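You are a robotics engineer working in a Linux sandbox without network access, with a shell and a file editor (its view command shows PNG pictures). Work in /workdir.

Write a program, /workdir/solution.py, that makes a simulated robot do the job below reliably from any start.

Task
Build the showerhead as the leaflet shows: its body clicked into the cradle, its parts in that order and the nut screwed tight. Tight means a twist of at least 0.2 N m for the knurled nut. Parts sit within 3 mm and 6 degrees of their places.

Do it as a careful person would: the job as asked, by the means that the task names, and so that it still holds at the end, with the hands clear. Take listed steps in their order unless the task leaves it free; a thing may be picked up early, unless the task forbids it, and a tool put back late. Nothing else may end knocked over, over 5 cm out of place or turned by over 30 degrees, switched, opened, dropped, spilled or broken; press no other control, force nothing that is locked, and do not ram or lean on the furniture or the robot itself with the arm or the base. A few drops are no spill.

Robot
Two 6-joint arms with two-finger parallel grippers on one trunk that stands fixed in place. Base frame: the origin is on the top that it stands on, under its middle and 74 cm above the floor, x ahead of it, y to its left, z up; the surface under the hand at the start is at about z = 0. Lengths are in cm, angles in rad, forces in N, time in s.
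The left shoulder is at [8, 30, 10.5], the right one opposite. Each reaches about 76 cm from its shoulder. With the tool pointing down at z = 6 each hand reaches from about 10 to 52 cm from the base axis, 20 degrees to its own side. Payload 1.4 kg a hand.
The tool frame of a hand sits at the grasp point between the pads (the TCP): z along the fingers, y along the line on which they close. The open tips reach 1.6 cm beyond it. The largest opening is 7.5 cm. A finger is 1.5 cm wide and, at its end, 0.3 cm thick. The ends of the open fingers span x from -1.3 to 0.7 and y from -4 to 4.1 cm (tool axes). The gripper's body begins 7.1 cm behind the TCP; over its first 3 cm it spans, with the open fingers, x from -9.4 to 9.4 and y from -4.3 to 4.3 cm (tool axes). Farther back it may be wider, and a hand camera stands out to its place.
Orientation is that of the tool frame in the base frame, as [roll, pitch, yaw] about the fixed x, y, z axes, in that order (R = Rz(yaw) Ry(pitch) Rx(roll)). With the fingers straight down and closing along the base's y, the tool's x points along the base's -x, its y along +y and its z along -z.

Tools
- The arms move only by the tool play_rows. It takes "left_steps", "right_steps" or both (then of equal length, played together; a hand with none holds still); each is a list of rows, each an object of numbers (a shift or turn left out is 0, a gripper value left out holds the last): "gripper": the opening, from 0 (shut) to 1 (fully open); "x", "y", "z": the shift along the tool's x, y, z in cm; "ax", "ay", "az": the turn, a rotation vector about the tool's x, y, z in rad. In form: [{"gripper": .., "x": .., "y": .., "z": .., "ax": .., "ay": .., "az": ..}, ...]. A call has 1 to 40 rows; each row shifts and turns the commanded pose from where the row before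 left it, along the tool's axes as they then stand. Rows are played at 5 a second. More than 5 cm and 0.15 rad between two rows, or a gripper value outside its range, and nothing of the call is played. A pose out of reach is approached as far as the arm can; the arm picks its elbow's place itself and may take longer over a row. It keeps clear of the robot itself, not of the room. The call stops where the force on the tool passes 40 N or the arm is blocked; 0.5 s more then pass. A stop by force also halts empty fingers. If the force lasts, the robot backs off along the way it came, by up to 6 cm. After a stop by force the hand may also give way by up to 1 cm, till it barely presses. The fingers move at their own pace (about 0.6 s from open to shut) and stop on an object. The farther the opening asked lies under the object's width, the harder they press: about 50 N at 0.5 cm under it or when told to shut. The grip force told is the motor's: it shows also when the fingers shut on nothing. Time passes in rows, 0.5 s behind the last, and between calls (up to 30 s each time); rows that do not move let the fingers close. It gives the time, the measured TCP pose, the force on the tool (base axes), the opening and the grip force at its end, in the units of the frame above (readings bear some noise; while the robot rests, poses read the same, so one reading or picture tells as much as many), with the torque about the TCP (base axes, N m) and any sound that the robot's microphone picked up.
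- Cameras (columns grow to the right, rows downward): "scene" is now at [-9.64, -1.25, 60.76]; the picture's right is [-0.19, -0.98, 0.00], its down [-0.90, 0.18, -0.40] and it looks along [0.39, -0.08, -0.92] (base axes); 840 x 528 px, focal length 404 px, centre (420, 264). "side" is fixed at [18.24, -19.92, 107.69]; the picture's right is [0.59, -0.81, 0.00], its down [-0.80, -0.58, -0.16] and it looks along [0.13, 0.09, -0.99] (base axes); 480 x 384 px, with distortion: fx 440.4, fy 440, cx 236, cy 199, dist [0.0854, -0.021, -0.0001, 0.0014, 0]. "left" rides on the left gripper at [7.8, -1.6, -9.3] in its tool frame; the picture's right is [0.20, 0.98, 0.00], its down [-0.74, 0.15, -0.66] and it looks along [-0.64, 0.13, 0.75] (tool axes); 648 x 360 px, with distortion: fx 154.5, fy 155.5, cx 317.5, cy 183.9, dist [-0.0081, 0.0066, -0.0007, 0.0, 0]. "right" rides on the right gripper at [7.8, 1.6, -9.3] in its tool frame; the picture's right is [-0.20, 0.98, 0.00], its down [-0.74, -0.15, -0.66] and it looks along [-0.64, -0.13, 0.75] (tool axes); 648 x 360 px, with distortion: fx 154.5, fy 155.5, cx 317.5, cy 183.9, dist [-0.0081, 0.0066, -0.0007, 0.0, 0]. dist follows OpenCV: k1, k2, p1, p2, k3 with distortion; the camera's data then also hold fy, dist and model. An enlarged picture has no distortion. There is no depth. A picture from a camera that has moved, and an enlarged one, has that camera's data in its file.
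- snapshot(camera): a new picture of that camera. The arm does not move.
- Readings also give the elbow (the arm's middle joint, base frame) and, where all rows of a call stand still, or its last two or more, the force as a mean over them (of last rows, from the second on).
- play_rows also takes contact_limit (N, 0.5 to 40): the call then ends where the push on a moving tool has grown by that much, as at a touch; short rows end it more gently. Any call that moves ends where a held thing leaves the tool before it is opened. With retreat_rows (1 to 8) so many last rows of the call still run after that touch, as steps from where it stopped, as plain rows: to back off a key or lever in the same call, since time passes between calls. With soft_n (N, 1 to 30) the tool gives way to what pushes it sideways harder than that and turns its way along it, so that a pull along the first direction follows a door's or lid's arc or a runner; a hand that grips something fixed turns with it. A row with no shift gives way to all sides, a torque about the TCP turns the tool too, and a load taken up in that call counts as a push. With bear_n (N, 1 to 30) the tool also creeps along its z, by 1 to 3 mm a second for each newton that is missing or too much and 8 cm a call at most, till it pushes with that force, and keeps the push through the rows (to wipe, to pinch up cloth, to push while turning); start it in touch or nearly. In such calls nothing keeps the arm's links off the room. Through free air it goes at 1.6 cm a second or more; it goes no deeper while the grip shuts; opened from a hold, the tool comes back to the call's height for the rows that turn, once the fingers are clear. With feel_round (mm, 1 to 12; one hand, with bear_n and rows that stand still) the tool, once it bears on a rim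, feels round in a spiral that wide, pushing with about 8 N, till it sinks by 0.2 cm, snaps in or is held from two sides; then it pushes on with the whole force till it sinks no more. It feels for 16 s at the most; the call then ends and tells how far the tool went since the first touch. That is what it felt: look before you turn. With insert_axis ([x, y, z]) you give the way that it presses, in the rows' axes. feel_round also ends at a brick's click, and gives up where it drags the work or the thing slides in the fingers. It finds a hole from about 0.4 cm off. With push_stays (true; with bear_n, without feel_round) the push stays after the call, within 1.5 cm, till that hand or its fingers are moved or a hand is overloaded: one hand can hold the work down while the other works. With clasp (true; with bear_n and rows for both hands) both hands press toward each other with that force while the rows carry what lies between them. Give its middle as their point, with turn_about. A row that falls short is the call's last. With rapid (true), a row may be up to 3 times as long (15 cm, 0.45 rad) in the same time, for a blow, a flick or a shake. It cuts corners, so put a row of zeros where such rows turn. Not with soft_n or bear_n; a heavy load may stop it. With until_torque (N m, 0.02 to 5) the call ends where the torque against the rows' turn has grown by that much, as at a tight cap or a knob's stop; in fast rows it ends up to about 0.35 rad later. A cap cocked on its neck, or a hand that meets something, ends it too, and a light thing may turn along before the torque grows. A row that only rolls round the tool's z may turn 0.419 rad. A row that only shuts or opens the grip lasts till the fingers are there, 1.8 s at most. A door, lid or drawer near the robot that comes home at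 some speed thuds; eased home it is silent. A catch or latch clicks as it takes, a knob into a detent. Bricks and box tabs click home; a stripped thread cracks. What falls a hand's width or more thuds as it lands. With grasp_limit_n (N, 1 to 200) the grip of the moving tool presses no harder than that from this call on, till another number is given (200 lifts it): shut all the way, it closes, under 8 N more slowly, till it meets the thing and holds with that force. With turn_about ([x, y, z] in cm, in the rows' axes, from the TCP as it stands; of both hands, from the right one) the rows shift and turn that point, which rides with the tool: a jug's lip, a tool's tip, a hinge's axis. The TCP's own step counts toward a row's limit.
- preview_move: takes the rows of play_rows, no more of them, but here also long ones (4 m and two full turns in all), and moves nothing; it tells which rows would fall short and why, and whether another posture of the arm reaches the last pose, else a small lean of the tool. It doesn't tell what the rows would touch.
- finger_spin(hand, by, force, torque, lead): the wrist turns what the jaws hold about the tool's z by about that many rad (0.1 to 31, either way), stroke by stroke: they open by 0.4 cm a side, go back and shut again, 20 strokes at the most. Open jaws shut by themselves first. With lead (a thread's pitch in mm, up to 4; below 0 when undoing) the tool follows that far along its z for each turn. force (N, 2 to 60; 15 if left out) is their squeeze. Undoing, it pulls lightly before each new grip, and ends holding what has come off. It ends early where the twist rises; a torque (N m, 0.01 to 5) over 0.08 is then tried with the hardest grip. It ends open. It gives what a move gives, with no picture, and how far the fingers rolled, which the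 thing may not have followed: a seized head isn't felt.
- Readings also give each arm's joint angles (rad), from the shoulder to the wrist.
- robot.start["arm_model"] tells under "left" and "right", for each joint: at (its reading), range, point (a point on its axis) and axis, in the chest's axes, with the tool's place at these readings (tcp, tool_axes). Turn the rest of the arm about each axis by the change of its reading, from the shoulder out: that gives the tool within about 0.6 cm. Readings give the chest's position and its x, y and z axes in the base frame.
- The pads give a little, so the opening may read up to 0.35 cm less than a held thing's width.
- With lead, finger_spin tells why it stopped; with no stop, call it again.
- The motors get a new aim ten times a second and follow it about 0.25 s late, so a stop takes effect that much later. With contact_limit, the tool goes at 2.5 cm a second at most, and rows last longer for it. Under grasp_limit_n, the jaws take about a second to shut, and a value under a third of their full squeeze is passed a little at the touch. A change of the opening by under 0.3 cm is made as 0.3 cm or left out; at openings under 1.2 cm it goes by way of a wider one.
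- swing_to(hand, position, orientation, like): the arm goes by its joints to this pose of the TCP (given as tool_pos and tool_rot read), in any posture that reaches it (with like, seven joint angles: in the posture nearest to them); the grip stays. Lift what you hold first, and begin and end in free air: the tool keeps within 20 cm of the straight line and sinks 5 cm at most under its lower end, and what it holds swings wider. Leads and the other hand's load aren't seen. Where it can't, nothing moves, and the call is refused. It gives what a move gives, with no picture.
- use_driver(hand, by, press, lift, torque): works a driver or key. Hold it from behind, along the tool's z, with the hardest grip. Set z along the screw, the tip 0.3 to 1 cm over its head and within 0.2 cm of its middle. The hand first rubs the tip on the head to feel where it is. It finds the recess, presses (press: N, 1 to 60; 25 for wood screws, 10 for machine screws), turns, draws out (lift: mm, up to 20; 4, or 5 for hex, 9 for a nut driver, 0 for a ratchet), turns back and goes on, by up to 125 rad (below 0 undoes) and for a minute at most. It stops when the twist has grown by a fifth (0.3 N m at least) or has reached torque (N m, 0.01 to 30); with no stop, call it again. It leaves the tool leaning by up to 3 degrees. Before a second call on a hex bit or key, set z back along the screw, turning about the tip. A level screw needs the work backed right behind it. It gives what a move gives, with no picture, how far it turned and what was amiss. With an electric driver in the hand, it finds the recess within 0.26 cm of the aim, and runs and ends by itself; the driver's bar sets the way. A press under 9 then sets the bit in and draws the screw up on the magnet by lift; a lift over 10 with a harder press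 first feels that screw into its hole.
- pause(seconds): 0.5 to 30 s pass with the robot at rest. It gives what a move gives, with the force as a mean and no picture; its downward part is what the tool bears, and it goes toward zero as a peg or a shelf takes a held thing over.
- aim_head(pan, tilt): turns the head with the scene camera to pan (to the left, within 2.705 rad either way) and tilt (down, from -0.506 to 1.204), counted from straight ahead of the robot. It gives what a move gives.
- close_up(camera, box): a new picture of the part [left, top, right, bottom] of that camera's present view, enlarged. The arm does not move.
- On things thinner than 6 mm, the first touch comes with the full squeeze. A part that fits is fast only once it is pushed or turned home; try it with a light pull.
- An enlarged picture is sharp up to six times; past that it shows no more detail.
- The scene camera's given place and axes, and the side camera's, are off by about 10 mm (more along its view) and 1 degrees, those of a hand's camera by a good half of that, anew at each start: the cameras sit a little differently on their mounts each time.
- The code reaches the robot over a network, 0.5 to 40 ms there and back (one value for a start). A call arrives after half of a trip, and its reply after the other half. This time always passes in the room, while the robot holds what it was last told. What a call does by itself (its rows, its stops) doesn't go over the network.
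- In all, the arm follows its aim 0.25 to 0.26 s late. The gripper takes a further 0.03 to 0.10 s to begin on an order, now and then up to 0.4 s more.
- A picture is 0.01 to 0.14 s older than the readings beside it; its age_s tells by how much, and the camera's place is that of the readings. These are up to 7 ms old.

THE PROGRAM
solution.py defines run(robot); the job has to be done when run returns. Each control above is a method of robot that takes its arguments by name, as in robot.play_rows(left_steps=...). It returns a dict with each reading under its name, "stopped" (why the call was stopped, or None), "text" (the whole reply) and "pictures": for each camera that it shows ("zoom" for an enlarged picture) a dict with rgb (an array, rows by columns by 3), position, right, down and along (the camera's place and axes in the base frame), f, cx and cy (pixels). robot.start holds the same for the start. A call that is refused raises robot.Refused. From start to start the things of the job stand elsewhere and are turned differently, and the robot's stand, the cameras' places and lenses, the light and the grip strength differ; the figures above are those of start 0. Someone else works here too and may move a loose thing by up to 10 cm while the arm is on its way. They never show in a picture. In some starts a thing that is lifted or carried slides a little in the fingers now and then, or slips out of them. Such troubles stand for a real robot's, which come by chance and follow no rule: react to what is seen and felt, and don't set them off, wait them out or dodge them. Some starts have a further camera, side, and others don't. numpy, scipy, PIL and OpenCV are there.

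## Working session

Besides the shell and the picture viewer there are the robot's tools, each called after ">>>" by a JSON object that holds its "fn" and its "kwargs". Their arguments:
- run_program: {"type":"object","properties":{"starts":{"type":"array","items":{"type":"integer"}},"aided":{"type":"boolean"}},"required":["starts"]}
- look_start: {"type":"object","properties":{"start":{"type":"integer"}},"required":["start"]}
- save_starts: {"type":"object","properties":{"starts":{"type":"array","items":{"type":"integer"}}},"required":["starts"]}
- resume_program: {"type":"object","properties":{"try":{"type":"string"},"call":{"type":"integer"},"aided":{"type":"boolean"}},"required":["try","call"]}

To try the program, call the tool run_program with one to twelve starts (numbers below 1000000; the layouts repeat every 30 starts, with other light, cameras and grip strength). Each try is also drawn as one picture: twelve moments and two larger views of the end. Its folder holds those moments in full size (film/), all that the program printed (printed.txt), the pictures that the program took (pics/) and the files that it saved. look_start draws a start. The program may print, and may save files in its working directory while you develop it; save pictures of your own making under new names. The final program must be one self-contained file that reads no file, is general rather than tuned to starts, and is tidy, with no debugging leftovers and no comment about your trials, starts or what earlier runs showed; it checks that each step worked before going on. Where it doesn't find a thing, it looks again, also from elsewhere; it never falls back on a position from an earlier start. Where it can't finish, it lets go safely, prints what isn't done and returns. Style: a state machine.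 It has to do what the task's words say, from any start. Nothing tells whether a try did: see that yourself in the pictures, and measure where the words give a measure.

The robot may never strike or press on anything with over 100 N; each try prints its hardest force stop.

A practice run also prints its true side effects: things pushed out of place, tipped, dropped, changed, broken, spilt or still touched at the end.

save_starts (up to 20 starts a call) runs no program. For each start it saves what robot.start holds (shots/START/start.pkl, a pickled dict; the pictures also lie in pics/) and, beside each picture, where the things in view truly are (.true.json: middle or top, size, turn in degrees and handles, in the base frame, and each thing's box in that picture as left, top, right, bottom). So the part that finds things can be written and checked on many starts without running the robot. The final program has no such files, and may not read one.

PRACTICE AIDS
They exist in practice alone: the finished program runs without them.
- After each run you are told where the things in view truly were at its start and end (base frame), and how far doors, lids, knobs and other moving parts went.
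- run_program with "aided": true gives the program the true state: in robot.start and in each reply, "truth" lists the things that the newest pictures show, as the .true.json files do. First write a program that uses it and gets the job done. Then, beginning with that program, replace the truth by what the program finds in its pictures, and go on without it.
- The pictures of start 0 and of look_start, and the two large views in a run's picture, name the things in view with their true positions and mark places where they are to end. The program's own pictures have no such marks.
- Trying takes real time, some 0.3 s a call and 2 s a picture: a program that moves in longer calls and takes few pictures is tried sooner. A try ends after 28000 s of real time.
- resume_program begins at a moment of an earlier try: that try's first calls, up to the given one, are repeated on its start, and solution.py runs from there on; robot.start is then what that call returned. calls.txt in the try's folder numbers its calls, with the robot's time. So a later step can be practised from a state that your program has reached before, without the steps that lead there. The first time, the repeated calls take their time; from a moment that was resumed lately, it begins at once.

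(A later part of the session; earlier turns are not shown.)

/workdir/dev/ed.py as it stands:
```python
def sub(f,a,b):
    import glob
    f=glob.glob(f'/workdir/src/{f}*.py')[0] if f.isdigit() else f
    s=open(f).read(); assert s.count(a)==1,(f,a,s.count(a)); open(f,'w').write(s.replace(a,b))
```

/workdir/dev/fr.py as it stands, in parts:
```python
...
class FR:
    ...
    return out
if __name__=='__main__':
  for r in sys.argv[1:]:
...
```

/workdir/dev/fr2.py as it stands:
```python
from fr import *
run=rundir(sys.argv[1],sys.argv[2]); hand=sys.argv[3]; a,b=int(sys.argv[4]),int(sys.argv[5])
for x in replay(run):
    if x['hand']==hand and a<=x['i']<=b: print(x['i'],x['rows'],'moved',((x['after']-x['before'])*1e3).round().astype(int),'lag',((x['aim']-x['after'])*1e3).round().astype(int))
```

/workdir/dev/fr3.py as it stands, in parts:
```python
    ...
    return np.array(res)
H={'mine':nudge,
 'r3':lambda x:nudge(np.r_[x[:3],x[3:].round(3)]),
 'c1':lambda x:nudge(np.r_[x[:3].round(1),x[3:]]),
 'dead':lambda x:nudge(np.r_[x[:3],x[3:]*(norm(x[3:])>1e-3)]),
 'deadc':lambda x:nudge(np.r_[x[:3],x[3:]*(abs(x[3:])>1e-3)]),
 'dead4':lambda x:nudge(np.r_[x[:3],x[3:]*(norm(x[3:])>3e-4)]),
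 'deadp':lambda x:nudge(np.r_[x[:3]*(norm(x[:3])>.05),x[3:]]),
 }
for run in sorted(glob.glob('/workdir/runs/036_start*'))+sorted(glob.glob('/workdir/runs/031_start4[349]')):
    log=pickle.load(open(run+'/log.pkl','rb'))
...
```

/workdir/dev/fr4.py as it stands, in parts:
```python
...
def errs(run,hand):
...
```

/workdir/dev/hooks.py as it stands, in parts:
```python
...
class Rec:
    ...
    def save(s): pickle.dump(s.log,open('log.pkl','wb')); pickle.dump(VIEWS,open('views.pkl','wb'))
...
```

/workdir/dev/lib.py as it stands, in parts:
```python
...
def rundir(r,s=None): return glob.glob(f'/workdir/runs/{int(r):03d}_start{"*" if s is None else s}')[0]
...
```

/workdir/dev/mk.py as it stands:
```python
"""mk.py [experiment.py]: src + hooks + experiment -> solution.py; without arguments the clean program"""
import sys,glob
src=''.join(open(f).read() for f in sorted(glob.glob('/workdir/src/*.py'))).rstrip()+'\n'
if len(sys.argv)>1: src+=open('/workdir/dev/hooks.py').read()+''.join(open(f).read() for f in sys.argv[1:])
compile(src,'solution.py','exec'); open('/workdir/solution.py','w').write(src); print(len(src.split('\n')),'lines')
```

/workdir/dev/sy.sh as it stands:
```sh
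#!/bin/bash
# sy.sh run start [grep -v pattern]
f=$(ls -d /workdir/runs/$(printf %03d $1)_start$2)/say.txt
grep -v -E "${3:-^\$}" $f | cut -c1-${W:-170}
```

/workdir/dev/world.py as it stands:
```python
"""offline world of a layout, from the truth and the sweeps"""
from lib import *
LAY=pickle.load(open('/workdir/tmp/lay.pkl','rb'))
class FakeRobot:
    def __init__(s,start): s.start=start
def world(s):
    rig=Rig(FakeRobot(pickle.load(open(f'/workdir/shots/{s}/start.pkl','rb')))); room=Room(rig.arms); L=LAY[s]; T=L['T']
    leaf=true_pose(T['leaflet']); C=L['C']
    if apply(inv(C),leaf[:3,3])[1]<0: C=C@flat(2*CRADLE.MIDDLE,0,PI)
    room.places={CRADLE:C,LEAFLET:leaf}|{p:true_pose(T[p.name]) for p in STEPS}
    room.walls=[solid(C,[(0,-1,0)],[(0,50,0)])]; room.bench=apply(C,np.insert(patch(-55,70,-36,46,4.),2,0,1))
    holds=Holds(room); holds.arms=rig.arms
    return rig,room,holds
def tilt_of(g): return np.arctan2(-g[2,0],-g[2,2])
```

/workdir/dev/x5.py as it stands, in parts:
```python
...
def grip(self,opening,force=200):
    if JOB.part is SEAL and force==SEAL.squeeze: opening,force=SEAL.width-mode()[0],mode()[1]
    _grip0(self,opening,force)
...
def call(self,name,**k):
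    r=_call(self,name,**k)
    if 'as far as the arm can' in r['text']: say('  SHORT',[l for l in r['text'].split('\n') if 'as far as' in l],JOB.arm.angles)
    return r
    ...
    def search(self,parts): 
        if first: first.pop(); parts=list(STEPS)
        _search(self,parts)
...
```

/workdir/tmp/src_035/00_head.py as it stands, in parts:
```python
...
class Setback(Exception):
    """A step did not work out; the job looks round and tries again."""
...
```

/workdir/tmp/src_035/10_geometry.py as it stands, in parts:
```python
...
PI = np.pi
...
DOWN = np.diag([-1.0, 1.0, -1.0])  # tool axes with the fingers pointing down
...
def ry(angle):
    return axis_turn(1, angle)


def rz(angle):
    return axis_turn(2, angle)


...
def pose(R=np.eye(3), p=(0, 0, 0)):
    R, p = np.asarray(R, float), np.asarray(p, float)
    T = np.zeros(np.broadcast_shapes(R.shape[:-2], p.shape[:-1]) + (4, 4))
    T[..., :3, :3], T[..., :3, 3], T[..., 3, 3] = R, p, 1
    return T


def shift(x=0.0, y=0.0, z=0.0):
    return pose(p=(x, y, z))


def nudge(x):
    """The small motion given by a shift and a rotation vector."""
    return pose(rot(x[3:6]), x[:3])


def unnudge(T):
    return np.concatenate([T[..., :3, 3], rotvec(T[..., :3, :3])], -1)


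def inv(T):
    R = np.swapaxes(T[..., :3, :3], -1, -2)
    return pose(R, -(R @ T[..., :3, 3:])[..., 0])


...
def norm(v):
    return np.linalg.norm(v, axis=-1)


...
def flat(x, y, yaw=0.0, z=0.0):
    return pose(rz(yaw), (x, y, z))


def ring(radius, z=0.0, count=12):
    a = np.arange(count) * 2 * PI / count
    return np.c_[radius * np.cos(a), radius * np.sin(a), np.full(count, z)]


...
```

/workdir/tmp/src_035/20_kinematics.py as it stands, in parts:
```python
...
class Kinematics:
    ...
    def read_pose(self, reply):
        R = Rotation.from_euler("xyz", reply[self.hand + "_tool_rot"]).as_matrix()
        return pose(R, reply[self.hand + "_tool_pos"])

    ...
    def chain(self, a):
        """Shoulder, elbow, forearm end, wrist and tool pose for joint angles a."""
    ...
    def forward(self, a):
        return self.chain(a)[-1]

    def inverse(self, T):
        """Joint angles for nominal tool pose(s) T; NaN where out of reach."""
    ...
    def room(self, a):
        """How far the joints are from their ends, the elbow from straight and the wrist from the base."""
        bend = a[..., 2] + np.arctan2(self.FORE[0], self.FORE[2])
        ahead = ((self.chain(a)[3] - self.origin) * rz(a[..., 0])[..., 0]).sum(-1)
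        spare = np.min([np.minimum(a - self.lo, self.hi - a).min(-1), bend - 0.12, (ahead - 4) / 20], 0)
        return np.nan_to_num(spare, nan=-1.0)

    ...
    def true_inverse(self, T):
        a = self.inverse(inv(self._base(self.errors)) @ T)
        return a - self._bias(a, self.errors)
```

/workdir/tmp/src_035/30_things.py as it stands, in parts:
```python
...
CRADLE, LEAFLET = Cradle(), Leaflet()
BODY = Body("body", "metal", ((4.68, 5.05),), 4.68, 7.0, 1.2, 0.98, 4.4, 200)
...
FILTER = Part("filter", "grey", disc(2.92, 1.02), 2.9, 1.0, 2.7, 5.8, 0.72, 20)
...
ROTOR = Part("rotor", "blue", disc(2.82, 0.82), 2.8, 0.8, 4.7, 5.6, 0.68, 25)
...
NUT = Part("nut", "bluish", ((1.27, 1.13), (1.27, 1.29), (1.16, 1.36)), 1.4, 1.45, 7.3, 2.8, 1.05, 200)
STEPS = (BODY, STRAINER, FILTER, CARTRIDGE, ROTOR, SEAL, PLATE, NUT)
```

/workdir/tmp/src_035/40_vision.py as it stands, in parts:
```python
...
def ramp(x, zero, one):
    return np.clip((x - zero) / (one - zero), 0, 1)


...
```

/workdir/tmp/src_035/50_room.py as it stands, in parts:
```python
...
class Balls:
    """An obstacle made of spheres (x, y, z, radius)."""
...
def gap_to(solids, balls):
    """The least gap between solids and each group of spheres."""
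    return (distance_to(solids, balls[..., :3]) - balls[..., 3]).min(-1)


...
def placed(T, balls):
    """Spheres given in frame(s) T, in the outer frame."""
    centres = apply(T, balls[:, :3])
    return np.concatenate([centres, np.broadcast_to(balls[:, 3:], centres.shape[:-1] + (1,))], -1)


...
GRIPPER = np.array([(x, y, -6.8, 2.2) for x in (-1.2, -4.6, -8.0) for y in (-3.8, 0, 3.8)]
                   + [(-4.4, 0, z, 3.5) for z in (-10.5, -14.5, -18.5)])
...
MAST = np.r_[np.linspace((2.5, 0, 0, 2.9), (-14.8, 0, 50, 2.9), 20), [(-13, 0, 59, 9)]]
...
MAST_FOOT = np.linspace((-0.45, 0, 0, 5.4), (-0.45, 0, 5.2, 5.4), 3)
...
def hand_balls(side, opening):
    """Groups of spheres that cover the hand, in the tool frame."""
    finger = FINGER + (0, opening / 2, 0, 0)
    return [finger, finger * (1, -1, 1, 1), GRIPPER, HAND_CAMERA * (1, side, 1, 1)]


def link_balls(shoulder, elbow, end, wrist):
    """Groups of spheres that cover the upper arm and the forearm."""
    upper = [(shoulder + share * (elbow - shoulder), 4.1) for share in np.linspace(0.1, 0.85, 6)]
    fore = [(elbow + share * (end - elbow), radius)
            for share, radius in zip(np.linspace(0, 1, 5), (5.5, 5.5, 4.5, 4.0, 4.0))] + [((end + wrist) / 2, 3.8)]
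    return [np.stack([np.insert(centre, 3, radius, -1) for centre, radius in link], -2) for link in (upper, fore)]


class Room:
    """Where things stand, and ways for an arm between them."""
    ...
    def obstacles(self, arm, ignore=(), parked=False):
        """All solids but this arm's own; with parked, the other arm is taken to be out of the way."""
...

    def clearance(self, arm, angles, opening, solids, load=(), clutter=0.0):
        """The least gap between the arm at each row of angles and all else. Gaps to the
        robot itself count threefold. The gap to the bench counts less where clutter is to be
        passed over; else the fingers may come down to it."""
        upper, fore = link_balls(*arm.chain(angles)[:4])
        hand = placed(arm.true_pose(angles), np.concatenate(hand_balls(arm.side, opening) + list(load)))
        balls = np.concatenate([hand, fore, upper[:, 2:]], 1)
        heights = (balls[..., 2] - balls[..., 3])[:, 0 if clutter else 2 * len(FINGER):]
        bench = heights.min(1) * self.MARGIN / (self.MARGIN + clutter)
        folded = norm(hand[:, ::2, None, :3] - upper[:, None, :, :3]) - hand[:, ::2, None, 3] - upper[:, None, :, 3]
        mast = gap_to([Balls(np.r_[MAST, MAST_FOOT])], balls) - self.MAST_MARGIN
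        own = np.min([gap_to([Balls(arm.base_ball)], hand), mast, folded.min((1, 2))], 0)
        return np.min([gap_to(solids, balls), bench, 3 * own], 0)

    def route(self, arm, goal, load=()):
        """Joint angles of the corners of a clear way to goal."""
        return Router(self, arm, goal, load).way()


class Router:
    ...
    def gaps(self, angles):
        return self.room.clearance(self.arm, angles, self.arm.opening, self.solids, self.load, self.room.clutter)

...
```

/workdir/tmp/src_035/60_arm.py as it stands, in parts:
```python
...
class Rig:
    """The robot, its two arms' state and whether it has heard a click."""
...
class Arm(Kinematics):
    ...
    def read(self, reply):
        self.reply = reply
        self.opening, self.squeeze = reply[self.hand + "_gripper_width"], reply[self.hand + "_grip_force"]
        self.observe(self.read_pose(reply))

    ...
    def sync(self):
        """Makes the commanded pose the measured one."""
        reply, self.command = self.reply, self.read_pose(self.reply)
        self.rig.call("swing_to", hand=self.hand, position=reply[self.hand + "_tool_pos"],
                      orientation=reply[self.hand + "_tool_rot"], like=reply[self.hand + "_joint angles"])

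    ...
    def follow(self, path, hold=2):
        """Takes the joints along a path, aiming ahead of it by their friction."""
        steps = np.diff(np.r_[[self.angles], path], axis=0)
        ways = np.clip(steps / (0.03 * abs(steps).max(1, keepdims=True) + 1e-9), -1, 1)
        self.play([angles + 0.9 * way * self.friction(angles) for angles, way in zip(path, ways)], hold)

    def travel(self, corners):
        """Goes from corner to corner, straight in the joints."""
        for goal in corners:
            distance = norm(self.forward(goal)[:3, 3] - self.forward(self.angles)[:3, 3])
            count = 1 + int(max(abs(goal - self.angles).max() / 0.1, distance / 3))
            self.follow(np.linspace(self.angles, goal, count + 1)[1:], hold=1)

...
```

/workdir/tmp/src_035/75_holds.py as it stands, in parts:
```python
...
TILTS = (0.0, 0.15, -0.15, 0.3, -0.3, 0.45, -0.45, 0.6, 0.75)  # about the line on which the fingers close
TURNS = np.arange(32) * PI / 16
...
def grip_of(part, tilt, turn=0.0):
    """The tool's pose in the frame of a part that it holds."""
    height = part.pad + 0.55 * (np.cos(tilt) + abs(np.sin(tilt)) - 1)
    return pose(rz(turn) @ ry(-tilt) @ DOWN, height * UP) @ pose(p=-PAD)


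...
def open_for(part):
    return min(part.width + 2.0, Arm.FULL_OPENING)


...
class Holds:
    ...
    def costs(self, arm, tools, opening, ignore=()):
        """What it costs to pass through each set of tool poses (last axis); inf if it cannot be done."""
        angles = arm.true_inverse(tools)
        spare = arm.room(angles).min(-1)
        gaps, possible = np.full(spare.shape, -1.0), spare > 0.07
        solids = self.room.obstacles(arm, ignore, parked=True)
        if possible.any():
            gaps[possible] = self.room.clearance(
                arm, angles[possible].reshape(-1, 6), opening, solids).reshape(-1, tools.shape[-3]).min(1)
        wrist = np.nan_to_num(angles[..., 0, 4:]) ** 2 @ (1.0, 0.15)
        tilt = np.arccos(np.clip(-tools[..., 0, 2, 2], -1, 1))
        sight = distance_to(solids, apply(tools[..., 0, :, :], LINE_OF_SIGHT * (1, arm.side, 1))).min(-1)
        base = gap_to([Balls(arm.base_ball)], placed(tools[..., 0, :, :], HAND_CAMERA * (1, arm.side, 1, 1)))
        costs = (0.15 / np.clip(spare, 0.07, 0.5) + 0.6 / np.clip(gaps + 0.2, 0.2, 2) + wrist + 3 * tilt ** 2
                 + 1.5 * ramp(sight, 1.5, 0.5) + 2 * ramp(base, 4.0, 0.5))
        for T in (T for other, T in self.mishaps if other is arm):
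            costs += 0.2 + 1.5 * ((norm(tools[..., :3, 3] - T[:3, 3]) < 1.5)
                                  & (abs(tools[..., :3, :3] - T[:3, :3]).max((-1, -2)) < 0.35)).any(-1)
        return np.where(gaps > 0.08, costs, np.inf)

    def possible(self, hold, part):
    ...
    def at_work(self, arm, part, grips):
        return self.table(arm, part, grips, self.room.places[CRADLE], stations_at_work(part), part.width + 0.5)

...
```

```bash
cd /workdir/dev; python - <<'E'
import re
s=open('fr3.py').read()
a=s.index("H={"); b=s.index("for run in")
s=s[:a]+'''H={'mine':nudge,
 'sig3':lambda x:nudge(np.array([float('%.3g'%v) for v in x])),
 'k+':lambda x:nudge(np.r_[x[:3],x[3:]*1.002]),
 'k-':lambda x:nudge(np.r_[x[:3],x[3:]*.998]),
 'deg1':lambda x:nudge(np.r_[x[:3],np.radians(np.degrees(x[3:]).round(1))]),
 'deg2':lambda x:nudge(np.r_[x[:3],np.radians(np.degrees(x[3:]).round(2))]),
 }
'''+s[b:]
open('fr3.py','w').write(s)
E
python fr3.py; python - <<'E'
import sys; sys.path.insert(0,'/workdir/dev')
from fr4 import *
for r,s,h in ((36,58,'right'),(36,58,'left'),(36,61,'left'),(36,69,'right')):
    arm,O=errs(rundir(r,s),h); print(s,h,' '.join('%d:%s'%(i,','.join('%d'%v for v in w*1e3)) for i,n,p,w,path,rows in O[:26:2]))
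E
```

```text
036_start58 {'mine': '24.8', 'sig3': '25.0', 'k+': '24.0', 'k-': '25.7', 'deg1': '27.6', 'deg2': '24.5'}
036_start61 {'mine': '11.0', 'sig3': '14.1', 'k+': '10.5', 'k-': '12.1', 'deg1': '52.1', 'deg2': '10.8'}
036_start69 {'mine': '3.0', 'sig3': '5.0', 'k+': '3.9', 'k-': '4.8', 'deg1': '14.9', 'deg2': '3.1'}
036_start76 {'mine': '4.0', 'sig3': '5.8', 'k+': '5.6', 'k-': '4.9', 'deg1': '12.6', 'deg2': '4.0'}
031_start43 {'mine': '3.7', 'sig3': '4.1', 'k+': '4.1', 'k-': '3.6', 'deg1': '11.4', 'deg2': '4.0'}
031_start44 {'mine': '4.1', 'sig3': '4.8', 'k+': '4.2', 'k-': '4.7', 'deg1': '14.9', 'deg2': '4.0'}
031_start49 {'mine': '3.0', 'sig3': '3.0', 'k+': '3.3', 'k-': '4.9', 'deg1': '21.3', 'deg2': '3.0'}
58 right 103:0,0,-13 109:-5,2,-6 113:-1,0,-6 117:6,-8,-15 123:-3,-1,12 129:4,-2,-4 154:-4,-10,-14 193:3,3,10 263:-13,-5,25 282:-6,6,13 313:-11,-7,22 334:-9,-12,17 338:-12,-8,11
58 left 69:-6,-8,13 75:-5,9,9 79:1,-6,-4 83:-2,0,5 87:0,-9,11 93:-1,4,6 97:-6,-8,11 101:0,-4,-7 195:5,-1,0 214:37,-30,-11 260:27,-12,-3 384:54,-50,0 449:42,-29,-2
61 left 38:3,-25,-12 81:5,-2,0 85:0,3,10 89:5,-2,-8 93:-1,-4,1 97:-10,2,-7 103:2,-1,14 109:-2,-5,-11 204:-1,-1,-2 261:34,17,-6 267:26,20,-2 505:21,16,-10 511:28,10,-3
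69 right 41:0,-16,8 104:-8,-1,3 110:12,3,2 119:1,11,-1 125:8,15,-5 151:-5,-5,-10 241:-1,7,-2 265:-3,1,7 312:-2,-2,1 353:-8,1,10 377:2,0,3 400:-4,1,7 452:-3,0,10
```

```bash
cd /workdir/dev; python fr2.py 36 61 left 203 226 | cut -c1-100; dev=1; ../dev/sy.sh 36 61 'sight|aside|examine scene|mesh' | awk -F'[][ ]' '$2>=200 && $2<=224' | cut -c1-110; python - <<'E'
import pickle
log=pickle.load(open('/workdir/runs/036_start61/log.pkl','rb'))
for i in range(204,224):
    n,k,e=log[i]
    if n=='play_rows': print(i,e['left_tool_pos'],e['left_force'],e['left_gripper_width'],k['left_steps'][0] if 'gripper' in k['left_steps'][0] else '')
E
```

```text
203 40 moved [-1895  -102   207  -167  -284  -779] lag [ -3 -31  28 -21 -14 -14]
204 9 moved [-378  -30   38  -27  -56 -156] lag [ -5 -23  34 -29 -15 -14]
205 6 moved [-154   -3  230   76  186  -16] lag [ -6  -1  11  14  14 -15]
207 6 moved [  -5   26   69 -104    1    4] lag [-8 25 10 -9 13  2]
208 3 moved [-1 19 -3  1 -1 -1] lag [ -8  14 -13  -8   8   3]
210 5 moved [ -2  13  21 -43   6   8] lag [ -8  13  29 -25   8   6]
211 3 moved [-3  1  2  0  0 -1] lag [-8 21 14 -7  7  7]
212 3 moved [-1  1  0  0 -1  0] lag [-10  24  15  -7   8   7]
213 3 moved [-1  0  0  0  3  1] lag [-11  28   8  -7   5   5]
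214 3 moved [-2  0  1 -1  4 -1] lag [-11  31  16  -6   1   6]
219 9 moved [   8  -83 -110  159   -2   -7] lag [-5 13 -9  9 -1 -3]
222 3 moved [   6  -51 -202  206   -2   -5] lag [ 1 13 12  3  0 -6]
223 13 moved [ 340  170 -174    6  119 1024] lag [-9 33 11 -4 25 27]
226 8 moved [ -3   0  38 -35   1   9] lag [-16  36  36 -19  23  17]
[200 249] == CHOOSE seal
[201 254]   hold left cost 2.8 tilt 0.15 [-1.02  0.17  0.28 -0.53 -0.14 -0.96]
[201 254] == PICK seal
[202 255]   route left [(29, -1, 12), (23, 4, 6)]
[206 268]   examine left seal 0.94 [22.59  4.2  -0.13] err [-0.01 -0.1  -0.13]
[209 271]   examine left seal 0.93 [22.53  4.18 -0.1 ] err [-0.07 -0.12 -0.1 ]
[214 277]   settle left [ 0.08 -0.02  0.11] 0.011
[218 281]   probe [-0.   -0.03 -0.  ] -0.0016499269485413936
[218 281]   grip [0.61] w 1.36 in tool [ 0.26 -0.03  1.91] lean 0.0 [22.54  4.15 -0.08] err [-0.26 -0.05 -0.08
[220 283]   probe [-0.01  0.01 -0.  ] -0.0016499269485413936
[220 283]   grip [0.45] w 1.36 in tool [ 0.26 -0.02  1.91] lean 1.9 [22.71  4.    4.93] err [-0.19 -0.1  -0.07
[220 283] == THREAD seal
[221 284]   MODE (0.3, 10, 10)
[221 284]   route left [(23, 4, 12), (31, 8, 12)]
[224 289]   probe [-0.  0.  0.] -0.0016499269485413936
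[224 289]   grip [0.55] w 1.36 in tool [ 0.26 -0.02  1.91] lean 2.1 [31.51  7.88 11.09] err [ 0.01 -0.12 -0.01
204 [29.45, -0.83, 12.41] [4.2, -3.8, 2.8] 3.8 
205 [22.94, 4.5, 5.78] [3.6, -3.1, 0.6] 3.8 
207 [22.91, 4.28, 3.35] [1.4, -0.9, 3.3] 3.8 
208 [22.85, 4.31, 2.89] [-2.8, 5.0, -1.2] 3.8 
210 [22.96, 4.14, 2.0] [1.8, 0.0, 3.1] 3.8 
211 [22.84, 4.16, 1.93] [0.2, 1.9, 1.7] 3.8 
212 [22.79, 4.16, 1.89] [0.9, 0.2, 4.3] 3.8 
213 [22.81, 4.16, 1.9] [-0.1, 3.5, 3.2] 3.8 
214 [22.8, 4.16, 1.88] [0.6, 1.7, 5.4] 3.8 
216 [22.83, 4.19, 1.91] [0.6, -0.8, 0.5] 1.36 {'gripper': 0.2}
219 [23.12, 4.21, 6.98] [-1.1, -0.5, -3.0] 1.36 
221 [23.13, 4.21, 7.0] [-0.5, -0.1, -2.7] 1.36 
222 [23.44, 4.05, 13.56] [-1.6, 0.2, -3.1] 1.36 
223 [31.83, 8.32, 12.87] [-4.9, 3.7, -2.5] 1.36 
```

```bash
cd /workdir; python - <<'E'
import pickle,glob,numpy as np
n_=0
for f in sorted(glob.glob('runs/03[0146]_start*/log.pkl')):
    log=pickle.load(open(f,'rb'))
    for i,(n,k,e) in enumerate(log):
        if n=='swing_to' and (i>2 or n_<2):
            h=k['hand']; p=log[i-1][2]; n_+=1
            print(f[5:16],i,np.round(k['position'],0),(np.array(e[h+'_tool_pos'])-k['position']).round(2),'dt %.1f'%(e['clock']-p['clock']),p[h+'_gripper_width'],e[h+'_gripper_width'],repr(e['text'].split('\n')[0][:60]) if not e['text'].startswith('clock') else '')
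E
```

```text
030_start3/ 2 [40. 45. 14.] [ 0.02 -0.01 -0.02] dt 0.7 1.36 1.36 Traceback (most recent call last):
  File "<stdin>", line 8, in <module>
KeyError: 'clock'
```

```bash
cd /workdir; python - <<'E'
import pickle,glob,numpy as np
for f in sorted(glob.glob('runs/03[146]_start*/log.pkl')):
    log=pickle.load(open(f,'rb'))
    for i,(n,k,e) in enumerate(log):
        if n=='swing_to' and i>2:
            h=k['hand']; p=log[i-1][2]
            print(f[5:16],i,np.round(k['position'],0),(np.array(e[h+'_tool_pos'])-k['position']).round(2),'dt %.1f'%(e['clock']-p['clock']),p[h+'_gripper_width'],e[h+'_gripper_width'],repr(e['text'].split('\n')[0][:60]) if not e['text'].startswith('clock') else '')
E
```

```text
031_start34 247 [ 31. -12.   4.] [0.01 0.   0.03] dt 0.7 1.3 1.3 
031_start36 449 [28. 17.  4.] [ 0.    0.   -0.01] dt 0.7 1.59 1.59 
031_start41 160 [31. 18. 11.] [-0.01 -0.02  0.01] dt 0.7 0.0 0.0 
031_start44 288 [ 8. -6.  5.] [0.02 0.02 0.02] dt 0.7 7.49 7.49 
031_start44 304 [ 8. -6.  4.] [ 0.06  0.1  -0.03] dt 0.7 7.49 7.49 
031_start54 160 [ 60. -41.  12.] [-0.02  0.01 -0.01] dt 0.8 0.0 0.0 
031_start54 429 [ 7. -7.  4.] [0.05 0.09 0.  ] dt 0.7 7.5 7.5 
031_start54 446 [ 7. -7.  4.] [-0.01 -0.03  0.  ] dt 0.7 7.5 7.5 
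031_start60 453 [-2. -8. 18.] [ 0.06 -0.03  0.01] dt 0.8 7.5 7.5 
031_start60 466 [  2. -14.   9.] [-0.04  0.08 -0.02] dt 0.8 7.5 7.5 
031_start60 490 [  2. -13.   9.] [ 0.07 -0.02 -0.01] dt 0.7 7.5 7.5 
031_start60 495 [  3. -13.   9.] [-0.05 -0.01  0.01] dt 0.7 7.5 7.5 
031_start60 504 [ 1. -8. 18.] [0.09 0.02 0.01] dt 0.8 7.5 7.5 
031_start60 597 [12.  8.  4.] [ 0.   -0.01  0.  ] dt 0.7 1.56 1.56 
034_start52 225 [17.  1.  7.] [0.03 0.01 0.  ] dt 0.7 0.0 0.0 
036_start76 241 [  4. -17.   6.] [0.03 0.   0.  ] dt 0.7 7.52 7.52 
036_start76 253 [  5. -15.   6.] [ 0.05 -0.04 -0.03] dt 0.7 7.52 7.52 
036_start76 265 [  4. -16.   6.] [-0.02 -0.01  0.01] dt 0.8 7.52 7.52 
036_start76 277 [  5. -16.   6.] [ 0.03 -0.04  0.01] dt 0.8 7.52 7.52 
```

```bash
cd /workdir; python - <<'E'
import sys; sys.path.insert(0,'dev')
from ed import sub
sub('60','''        """Makes the commanded pose the measured one."""
        reply, self.command = self.reply, self.read_pose(self.reply)
        self.rig.call("swing_to", hand=self.hand, position=reply[self.hand + "_tool_pos"],
                      orientation=reply[self.hand + "_tool_rot"], like=reply[self.hand + "_joint angles"])
''','''        """Makes the commanded pose the measured one. A long way or a grip can part it from the sum of the rows."""
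        reply = self.reply
        with suppress(Setback):
            self.rig.call("swing_to", hand=self.hand, position=reply[self.hand + "_tool_pos"],
                          orientation=reply[self.hand + "_tool_rot"], like=reply[self.hand + "_joint angles"])
            self.command = self.read_pose(reply)
''')
sub('60','''                self.sync()
                raise Setback(reply''','''                self.command = self.read_pose(reply)
                self.sync()
                raise Setback(reply''')
sub('60','''            self.follow(np.linspace(self.angles, goal, count + 1)[1:], hold=1)
''','''            self.follow(np.linspace(self.angles, goal, count + 1)[1:], hold=1)
        self.sync()
''')
sub('60','''            if abs(self.opening - before) < 0.08:
                break
''','''            if abs(self.opening - before) < 0.08:
                break
        self.sync()
''')
E
awk 'length>120{print FILENAME": "FNR}' src/*.py
cat > dev/x6.py <<'E'
def go(robot):
    rig=Rig(robot); room=Room(rig.arms); R=np.random.default_rng(5); out=[]
    L,A=rig.arms
    for a in rig.arms: a.sync()
    L.travel([np.array([1.2,0,0,-.4,0,0])]); A.travel([np.array([.5,-.1,.1,-.4,0,0])])
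    for opening,N in ((7.5,700),(3.0,300)):
        A.grip(opening); n=0
        while n<N:
            p=R.uniform((-8,-28,1.5),(20,10,14)); T=pose(rz(R.uniform(-PI,PI))@ry(-R.uniform(-.45,.75))@DOWN,p); a=A.inverse(T)
            if not A.room(a)>.07: continue
            hand=placed(T,np.concatenate(hand_balls(A.side,opening))); up,fore=link_balls(*A.chain(a)[:4]); balls=np.r_[hand,fore,up[2:]]
            g=min(gap_to([Balls(np.r_[MAST,MAST_FOOT])],balls),gap_to([Balls(A.base_ball)],hand))
            if not -1<g<4.5: continue
            n+=1; mid=A.inverse(shift(12,0,4)@T)
            if not A.room(mid)>.03: mid=A.angles
            path=np.r_[np.linspace(A.angles,mid,6)[1:],np.linspace(mid,a,7)[1:]]; rows=[]; c=A.command
            for q in path:
                s=unnudge(inv(c)@A.forward(q)); s=np.r_[s[:3].round(2),s[3:].round(4)]; c=c@nudge(s); rows.append(dict(zip(('x','y','z','ax','ay','az'),s.tolist())))
            try: t=robot.r.preview_move(right_steps=rows)['text']
            except robot.Refused as e: t='REFUSED '+str(e)
            out.append((opening,path,t))
    pickle.dump(out,open('prev.pkl','wb'))
E
python dev/mk.py dev/x6.py
```

```text
2169 lines
```

>>> {"fn": "run_program", "kwargs": {"starts": [4], "aided": true}}

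```text
start 4: the program ran to its end; ended at 39 s after 1010 calls; force stops 0; side effects: none; picture: runs/037_start4/film.png
truly, at the start (base frame, cm): mesh strainer middle [12.0, 13.4, 0.4], turned 139.0 degrees; pleated filter middle [16.9, -17.1, 0.5], turned 73.0 degrees; bead cartridge middle [26.1, 5.0, 0.5], turned -160.0 degrees; spray rotor middle [44.2, -8.9, 0.4], turned 15.0 degrees; spindle seal middle [47.6, -28.3, 0.4], turned -81.0 degrees; spray plate middle [45.0, -20.6, 0.8], turned -1.0 degrees; showerhead body middle [34.4, -50.6, 3.5], turned 112.0 degrees; knurled nut middle [34.9, 7.7, 0.7], turned -113.0 degrees; showerhead leaflet middle [65.1, -16.9, 13.3], turned -91.0 degrees
truly, at the end (base frame, cm): mesh strainer middle [12.0, 13.4, 0.4], turned 139.0 degrees; pleated filter middle [16.9, -17.1, 0.5], turned 73.0 degrees; bead cartridge middle [26.1, 5.0, 0.5], turned -160.0 degrees; spray rotor middle [44.2, -8.9, 0.4], turned 15.0 degrees; spindle seal middle [47.6, -28.3, 0.4], turned -81.0 degrees; spray plate middle [45.0, -20.6, 0.8], turned -1.0 degrees; showerhead body middle [34.4, -50.6, 3.5], turned 112.0 degrees; knurled nut middle [34.9, 7.7, 0.7], turned -113.0 degrees; showerhead leaflet middle [65.1, -16.9, 13.3], turned -91.0 degrees
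```

```bash
cd /workdir/dev; cat > pv.py <<'E'
from fr import *
import re,collections
P=pickle.load(open('/workdir/runs/037_start4/prev.pkl','rb')); rig=Rig(FR(pickle.load(open('/workdir/runs/037_start4/log.pkl','rb'))[0][2])); A=rig.arms[1]
if __name__=='__main__':
    C=collections.Counter(re.sub(r'(#,? ?)+','#',re.sub(r'-?[\d.]+','#',t))[:170] for o,p,t in P)
    for t,c in C.most_common(6): print(c,t)
    print([t for o,p,t in P if 'meet' in t][0][:700])
E
python pv.py
```

```text
709 every row is in reach
167 right hand would fall short: row #(row #: the arm would meet the robot's body; short by #cm and #rad; no clear posture reaches the last pose from here; it does with the t
90 right hand would fall short: row #(row #: the arm would meet the robot's body; short by #cm and #rad; another posture of the arm reaches the last pose)
34 right hand would fall short: row #(row #: the arm would meet the robot's body; short by #cm and #rad; no clear posture reaches the last pose from here)
right hand would fall short: row 11 (row 11: the arm would meet the robot's body; short by 1.4 cm and 0.017 rad; no clear posture reaches the last pose from here; it does with the tool turned by [-0.14, 0.192, -0.105] rad about the base axes)
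```

```bash
cd /workdir/dev; cat > pv2.py <<'E'
from pv import *
X=[];Y=[];O=[]
for o,path,t in P:
    m=re.search(r'fall short: rows? (\d+)',t); k=int(m[1])-1 if m else len(path)
    for j in range(5,min(k+1,len(path))): X.append(path[j]); Y.append(j==k); O.append(o)
X,Y,O=map(np.array,(X,Y,O))
def terms(a,o):
    T=A.forward(a); hb=hand_balls(A.side,o); up,fore=link_balls(*A.chain(a)[:4])
    parts=[placed(T,np.r_[hb[0],hb[1]]),placed(T,GRIPPER[:9]),placed(T,GRIPPER[9:]),placed(T,hb[3]),fore,up[:,2:]]
    hand=np.concatenate(parts[:4],1)
    folded=(norm(hand[:,:,None,:3]-up[:,None,:,:3])-hand[:,:,None,3]-up[:,None,:,3]).min((1,2))
    return np.c_[np.array([gap_to([Balls(np.r_[MAST,MAST_FOOT])],b) for b in parts]).T,np.array([gap_to([Balls(A.base_ball)],b) for b in parts[:4]]).T,folded]
G=np.zeros((len(X),11))
for o in (7.5,3.): G[O==o]=terms(X[O==o],o)
names='m.fing m.grip m.wrist m.cam m.fore m.up b.fing b.grip b.wrist b.cam fold'.split()
if __name__=='__main__':
    print(len(X),Y.sum())
    mine=np.minimum(G[:,:6].min(1)-1.1,G[:,6:].min(1))
    print('missed',(Y&(mine>0.03)).sum(),'over',(~Y&(mine<0.03)).sum())
    for j,n in enumerate(names):
        sel=G.argmin(1)==j
        if sel.sum(): print(n,'ok',(sel&~Y).sum(),np.percentile(G[sel&~Y,j],[0,2,10]) if (sel&~Y).any() else '','bad',(sel&Y).sum(),np.percentile(G[sel&Y,j],[50,90,98,100]) if (sel&Y).any() else '')
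    for i in np.where(Y&(mine>.3))[0][:14]: print(O[i],A.forward(X[i])[:3,3].round(0),X[i],G[i].round(1))
E
python pv2.py
```

```text
5416 247
missed 51 over 397
m.fing ok 781 [-0.76  0.11  1.  ] bad 44 [-0.57  0.65  2.11  2.52]
m.grip ok 1025 [-1.48 -0.42  0.49] bad 76 [-0.31  1.04  2.84  3.83]
m.cam ok 688 [-1.1  -0.46  0.89] bad 10 [-1.03 -0.64 -0.49 -0.46]
m.fore ok 2 [-0.62 -0.62 -0.61] bad 1 [-0.34 -0.34 -0.34 -0.34]
b.fing ok 791 [-0.93  0.18  1.57] bad 36 [0.39 1.6  1.9  2.02]
b.grip ok 136 [-0.98 -0.16  1.08] bad 10 [0.22 1.93 1.96 1.97]
b.cam ok 180 [-0.79 -0.    1.14] bad 13 [-0.14  0.86  0.94  0.96]
fold ok 1566 [-1.17  0.02  1.35] bad 57 [-0.55  0.14  1.16  1.43]
7.5 [  7. -11.   5.] [ 1.83 -0.13  0.72 -0.35 -0.61 -1.98] [ 2.5  2.6  4.8  2.7  4.2 24.1  5.1  6.  10.4 13.3  7.6]
7.5 [ -5. -12.  10.] [ 1.9  -0.43  0.69 -0.53  0.48  1.03] [ 3.6  3.2  6.2 12.2  9.3 26.8  8.9  9.6 14.2  7.2  7.6]
7.5 [ 14. -17.   5.] [ 1.7  -0.29  0.94 -0.47 -0.36  1.09] [ 8.4  4.7  8.9 18.5  8.9 25.7  0.4  1.4  5.4  8.9  3.8]
7.5 [  4. -16.   4.] [ 1.44 -0.3   0.88 -0.54  0.03 -0.71] [ 4.3  4.8  8.7 13.4 11.4 25.7  1.1  2.7  7.6  6.2  5.3]
7.5 [  5. -13.   2.] [ 1.77 -0.31  0.94 -0.57 -0.37 -1.72] [ 3.1  3.2  7.5  7.2  8.6 25.9  1.7  2.3  6.4 10.   5.9]
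7.5 [  1. -14.   4.] [ 1.29 -0.34  0.95 -0.54  0.3  -1.33] [ 3.9  5.1  9.8  7.2 14.  25.9  1.1  2.   5.8 11.4  5.2]
7.5 [  9. -15.   7.] [ 1.31 -0.5   0.81 -0.33  0.33  1.5 ] [ 8.   7.5 12.5 20.3 15.9 27.   1.7  3.9  8.6  8.2  3.9]
7.5 [ 17. -11.   2.] [ 1.45 -0.31  1.04 -0.84 -0.27  1.96] [ 6.5  4.3  8.2 16.5 11.2 25.8  4.1  1.9  6.3 13.4  7.7]
7.5 [  5. -13.   2.] [ 1.88 -0.51  1.04 -0.73 -0.45 -1.12] [ 3.   4.1  8.  12.4 11.2 27.3  2.   2.2  6.5  5.   6.1]
7.5 [ 18. -15.   8.] [ 0.93 -0.65  0.92 -0.78 -0.04 -0.09] [13.3 14.1 18.3 18.3 21.1 26.9  9.   8.5 10.9  0.6  0.8]
7.5 [  3. -17.  10.] [ 1.25 -0.65  0.81 -0.15  0.15 -1.55] [ 9.1 12.  16.5  9.  18.8 27.7  1.5  3.4  7.4 13.4  1. ]
7.5 [  9. -14.   5.] [ 1.63 -0.45  0.91 -0.46  0.03  1.68] [ 5.3  5.9  9.9 16.  11.7 26.9  1.3  2.4  6.4 10.5  4.2]
7.5 [  7. -11.   9.] [ 1.41 -0.64  0.88 -0.71  0.23  0.41] [ 6.5  5.6 10.4 18.  15.8 27.9  8.   8.  11.4  1.1  0.6]
7.5 [  8. -14.   2.] [ 1.43 -0.43  0.99 -0.66  0.26  1.21] [ 5.   3.5  8.5 17.4 12.9 26.7  0.9  1.6  6.2  4.1  5.5]
```

```bash
cd /workdir/dev; cat > pv3.py <<'E'
from pv2 import *
from scipy.optimize import minimize
CH=A.chain(X); T=CH[4]; up,fore=link_balls(*CH[:4])
def seg(p,a,b):
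    t=np.clip(((p-a)*(b-a)).sum(-1)/((b-a)**2).sum(-1),0,1); return norm(p-a-t[...,None]*(b-a))
def model(x,T=T,O=O,CH=CH):
    # fingers (2 spheres each, follow the opening by x[0]), palm (3), camera (1), wrist
    h=(x[0]*O+(1-x[0])*7.5)/2; one=np.ones_like(h)
    S=[]
    for s in (-1,1):
        S+=[np.c_[x[1]*one,s*(h+x[2]),x[3]*one,x[4]*one],np.c_[x[5]*one,s*(h+x[6]),x[7]*one,x[8]*one],np.c_[x[9]*one,s*x[10]*one,x[11]*one,x[12]*one],np.c_[x[13]*one,s*x[14]*one,x[15]*one,x[16]*one]]
    S+=[np.outer(one,x[17:21]),np.outer(one,[-4.4,0,-10.5,x[21]]),np.outer(one,[-4.4,0,-18.5,x[21]])]
    S=np.stack(S,1); P=np.einsum('nij,nkj->nki',T[:,:3,:3],S[...,:3])+T[:,None,:3,3]; r=S[...,3]
    base=norm(P-(A.origin*(1,1,0)+x[22:25]))-x[25]-r
    mast=seg(P,np.array([2.5,0,0]),np.array([-14.8,0,50]))-x[26]-r
    foot=seg(P,np.array([x[27],0,0]),np.array([x[27],0,x[28]]))-x[29]-r
    upper=seg(P,CH[0][:,None],CH[1][:,None])-x[30]-r
    return np.stack([base.min(1),mast.min(1),foot.min(1),upper.min(1)],1)
x0=np.array([1,0,.3,.8,.9,-1.5,.7,-2.5,2,-1.2,3.8,-6.8,2.2,-8,3.8,-6.8,2.2,8.7,1.8,-10.5,1.9,3.5,0,0,3,9.5,4,-.45,5.2,6.5,4.1])
def loss(x,s):
    g=model(x); g=-np.log(np.exp(-g/.3).sum(1))*.3
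    return (np.logaddexp(0,np.where(Y,g,-g)/s)*np.where(Y,3,1)).sum()+.5*((x-x0)**2).sum()
if __name__=='__main__':
    x=x0
    for s in (.5,.25): x=minimize(loss,x,args=(s,),method='L-BFGS-B',options=dict(maxiter=70)).x
    g=model(x).min(1); print(x); print('missed',(Y&(g>0)).sum(),np.sort(g[Y])[-8:],'over',(~Y&(g<0)).sum(),np.percentile(g[~Y],[0,.5,1,2]),np.bincount(model(x).argmin(1)[Y])); np.save('/workdir/tmp/selfx.npy',x)
E
time python pv3.py
```

```text
[  1.25   0.33   0.48   0.14  -0.39  -0.9   -0.93  -1.49   1.57  -2.03   4.87  -7.84   1.73  -6.81   2.94  -9.14   4.14   8.24   2.04 -12.35   1.36   3.47  -0.52   5.23   1.2    8.28   2.93  -1.09
   4.29   6.79   5.28]
missed 43 [1.14 1.14 1.28 1.39 1.99 2.03 2.57 2.94] over 123 [-1.71 -0.73 -0.37 -0.07] [44 95 33 75]
real	2m19.234s
user	2m28.303s
sys	0m0.229s
```

```bash
cd /workdir; python - <<'E'
import sys; sys.path.insert(0,'dev')
from ed import sub
sub('50','''    def clearance(self, arm, angles, opening, solids, load=(), clutter=0.0):
        """The least gap between the arm at each row of angles and all else. Gaps to the
        robot itself count threefold. The gap to the bench counts less where clutter is to be
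        passed over; else the fingers may come down to it."""
''','''    def gaps(self, arm, angles, opening, solids, load=(), clutter=0.0):
        """The least gaps of the arm at each row of angles: to the room, and to the robot itself. The gap
        to the bench counts less where clutter is to be passed over; else the fingers may come down to it."""
''')
sub('50','''        own = np.min([gap_to([Balls(arm.base_ball)], hand), mast, folded.min((1, 2))], 0)
        return np.min([gap_to(solids, balls), bench, 3 * own], 0)
''','''        own = np.min([gap_to([Balls(arm.base_ball)], hand), mast, folded.min((1, 2))], 0)
        return np.minimum(gap_to(solids, balls), bench), own

    def clearance(self, arm, angles, opening, solids, load=(), clutter=0.0):
        """The lesser of those gaps; the one to the robot itself counts threefold."""
        room, own = self.gaps(arm, angles, opening, solids, load, clutter)
        return np.minimum(room, 3 * own)
''')
sub('75','''        gaps, possible = np.full(spare.shape, -1.0), spare > 0.07
''','''        (gaps, own), possible = np.full((2,) + spare.shape, -1.0), spare > 0.07
''')
sub('75','''            gaps[possible] = self.room.clearance(
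                arm, angles[possible].reshape(-1, 6), opening, solids).reshape(-1, tools.shape[-3]).min(1)
''','''            both = self.room.gaps(arm, angles[possible].reshape(-1, 6), opening, solids)
            gaps[possible], own[possible] = np.reshape(both, (2, -1, tools.shape[-3])).min(-1)
''')
sub('75','''                 + 1.5 * ramp(sight, 1.5, 0.5) + 2 * ramp(base, 4.0, 0.5))
''','''                 + 1.5 * ramp(sight, 1.5, 0.5) + 2 * ramp(base, 4.0, 0.5) + 3 * ramp(own, 2.5, 0))
''')
sub('75','''        return np.where(gaps > 0.08, costs, np.inf)
''','''        return np.where((gaps > 0.08) & (own > -0.3), costs, np.inf)
''')
E
cd dev; cat > t11.py <<'E'
from world import *
out=[]
for s in range(30):
    rig,room,H=world(s)
    for p in STEPS:
        P=room.places[p]
        if norm(P[:2,3])<24 or min(norm((P[:3,3]-a.origin)[:2]) for a in rig.arms)<20:
            c=[]
            for arm in rig.arms:
                if p is BODY: continue
                grips,_=H.grips(p); frames=P@pose(rz(TURNS)); tools=frames[:,None]@np.array([shift(z=z) for z in (0,1.5,4)])@grips[:,None,None]
                costs=H.costs(arm,tools,open_for(p),[p])+H.at_work(arm,p,grips)[0][:,None]
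                for i,j in zip(*np.where(np.isfinite(costs))): c.append((costs[i,j],arm.hand,tools[i,j],arm,TILTS[i]))
            c.sort(key=lambda x:x[0])
            if c:
                own=[room.gaps(x[3],x[3].true_inverse(x[2]),open_for(p),room.obstacles(x[3],[p],True))[1].min() for x in c[:40]]
                if own[0]<2.4: print(s,p.name,P[:2,3],len(c),c[0][1],'cost %.1f'%c[0][0],'tilt',c[0][4],'own %.1f max %.1f'%(own[0],max(own))); out.append((s,p.name,open_for(p),[(x[0],x[1],x[2]) for x in c[:25]]))
            else: print(s,p.name,P[:2,3],'none direct')
        room.places.pop(p)
        if p is BODY: room.places[BODY]=room.places[CRADLE]@shift(z=1.2)
pickle.dump(out,open('/workdir/tmp/near.pkl','wb'))
E
python t11.py
```

```text
0 rotor [-8.8 -6.6] 23 right cost 4.5 tilt -0.15 own 1.6 max 1.7
3 cartridge [12.7  2.9] 163 right cost 2.1 tilt 0.15 own 2.3 max 4.1
3 nut [ 13.6 -22.3] 2 right cost 6.9 tilt 0.0 own -0.3 max -0.2
9 strainer [7.8 9.3] 118 right cost 2.8 tilt 0.15 own 2.2 max 3.5
11 body [ 15.71 -16.61] none direct
14 filter [ 9.2 -7.2] 84 right cost 3.8 tilt 0.0 own 1.4 max 3.2
14 rotor [ 18.3 -28.3] 11 right cost 6.2 tilt 0.0 own -0.2 max 1.1
16 filter [  1.9 -17.4] 13 right cost 6.2 tilt 0.15 own 0.7 max 0.8
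16 rotor [ 17.3 -19.2] 129 right cost 2.4 tilt 0.15 own 2.4 max 12.0
17 filter [18.  20.5] 72 left cost 3.0 tilt 0.15 own 1.9 max 3.2
21 body [17.48 -0.99] none direct
24 rotor [ 8.5 -9.1] 95 right cost 3.3 tilt 0.0 own 2.1 max 3.7
25 filter [17.6 25.1] 14 left cost 5.7 tilt -0.15 own 1.4 max 11.5
26 cartridge [13.  -2.4] 124 right cost 2.7 tilt 0.15 own 2.2 max 4.8
29 nut [ 18.9 -29.7] 28 right cost 4.4 tilt 0.0 own 1.0 max 9.8
```

```bash
cd /workdir; cat > dev/x7.py <<'E'
def go(robot):
    rig=Rig(robot); room=Room(rig.arms); room.clutter=1.7; out=[]
    L,A=rig.arms
    for a in rig.arms: a.sync()
    L.travel([np.array([1.2,0,0,-.4,0,0])]); A.travel([np.array([.5,-.1,.1,-.4,0,0])])
    for name,part,xy in (('16f',FILTER,(1.9,-17.4)),('14r',ROTOR,(18.3,-28.3)),('3n',NUT,(13.6,-22.3)),('0r',ROTOR,(-8.8,-6.6))):
        A.grip(open_for(part)); solids=room.obstacles(A,parked=True)
        for tilt in TILTS:
            for turn in TURNS:
                T=flat(*xy,turn)@grip_of(part,tilt)
                a=A.true_inverse(np.array([shift(z=z)@T for z in (4,1.5,0)]))
                if not A.room(a).min()>.05: continue
                g,own=[x.min() for x in room.gaps(A,a,open_for(part),solids)]
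                if own<-1.5 or g<-.3: continue
                try: way=room.route(A,a[0])
                except Setback: way=[a[0]]
                ends=np.r_[[A.angles],way]; path=np.concatenate([np.linspace(p,q,28//len(way)+1)[1:] for p,q in zip(ends,ends[1:])]); n=len(path)
                path=np.r_[path,a[1:],A.true_inverse(np.array([shift(*d)@T for d in ring(.5,count=4)]))]
                if not np.isfinite(path).all(): continue
                steps=unnudge(inv(np.r_[[A.command],A.forward(path[:-1])])@A.forward(path))
                try: t=robot.r.preview_move(right_steps=[dict(zip(('x','y','z','ax','ay','az'),s)) for s in steps.tolist()])['text']
                except robot.Refused as e: t='REFUSED '+str(e)
                out.append((name,tilt,turn,g,own,n,t,a[-1]))
    pickle.dump(out,open('prev.pkl','wb'))
E
python dev/mk.py dev/x7.py
```

```text
2175 lines
```

>>> {"fn": "run_program", "kwargs": {"starts": [4], "aided": true}}

```text
start 4: the program ran to its end; ended at 147 s after 213 calls; force stops 0; side effects: none; picture: runs/038_start4/film.png
truly, at the start (base frame, cm): mesh strainer middle [12.0, 13.4, 0.4], turned 139.0 degrees; pleated filter middle [16.9, -17.1, 0.5], turned 73.0 degrees; bead cartridge middle [26.1, 5.0, 0.5], turned -160.0 degrees; spray rotor middle [44.2, -8.9, 0.4], turned 15.0 degrees; spindle seal middle [47.6, -28.3, 0.4], turned -81.0 degrees; spray plate middle [45.0, -20.6, 0.8], turned -1.0 degrees; showerhead body middle [34.4, -50.6, 3.5], turned 112.0 degrees; knurled nut middle [34.9, 7.7, 0.7], turned -113.0 degrees; showerhead leaflet middle [65.1, -16.9, 13.3], turned -91.0 degrees
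truly, at the end (base frame, cm): mesh strainer middle [12.0, 13.4, 0.4], turned 139.0 degrees; pleated filter middle [16.9, -17.1, 0.5], turned 73.0 degrees; bead cartridge middle [26.1, 5.0, 0.5], turned -160.0 degrees; spray rotor middle [44.2, -8.9, 0.4], turned 15.0 degrees; spindle seal middle [47.6, -28.3, 0.4], turned -81.0 degrees; spray plate middle [45.0, -20.6, 0.8], turned -1.0 degrees; showerhead body middle [34.4, -50.6, 3.5], turned 112.0 degrees; knurled nut middle [34.9, 7.7, 0.7], turned -113.0 degrees; showerhead leaflet middle [65.1, -16.9, 13.3], turned -91.0 degrees
```

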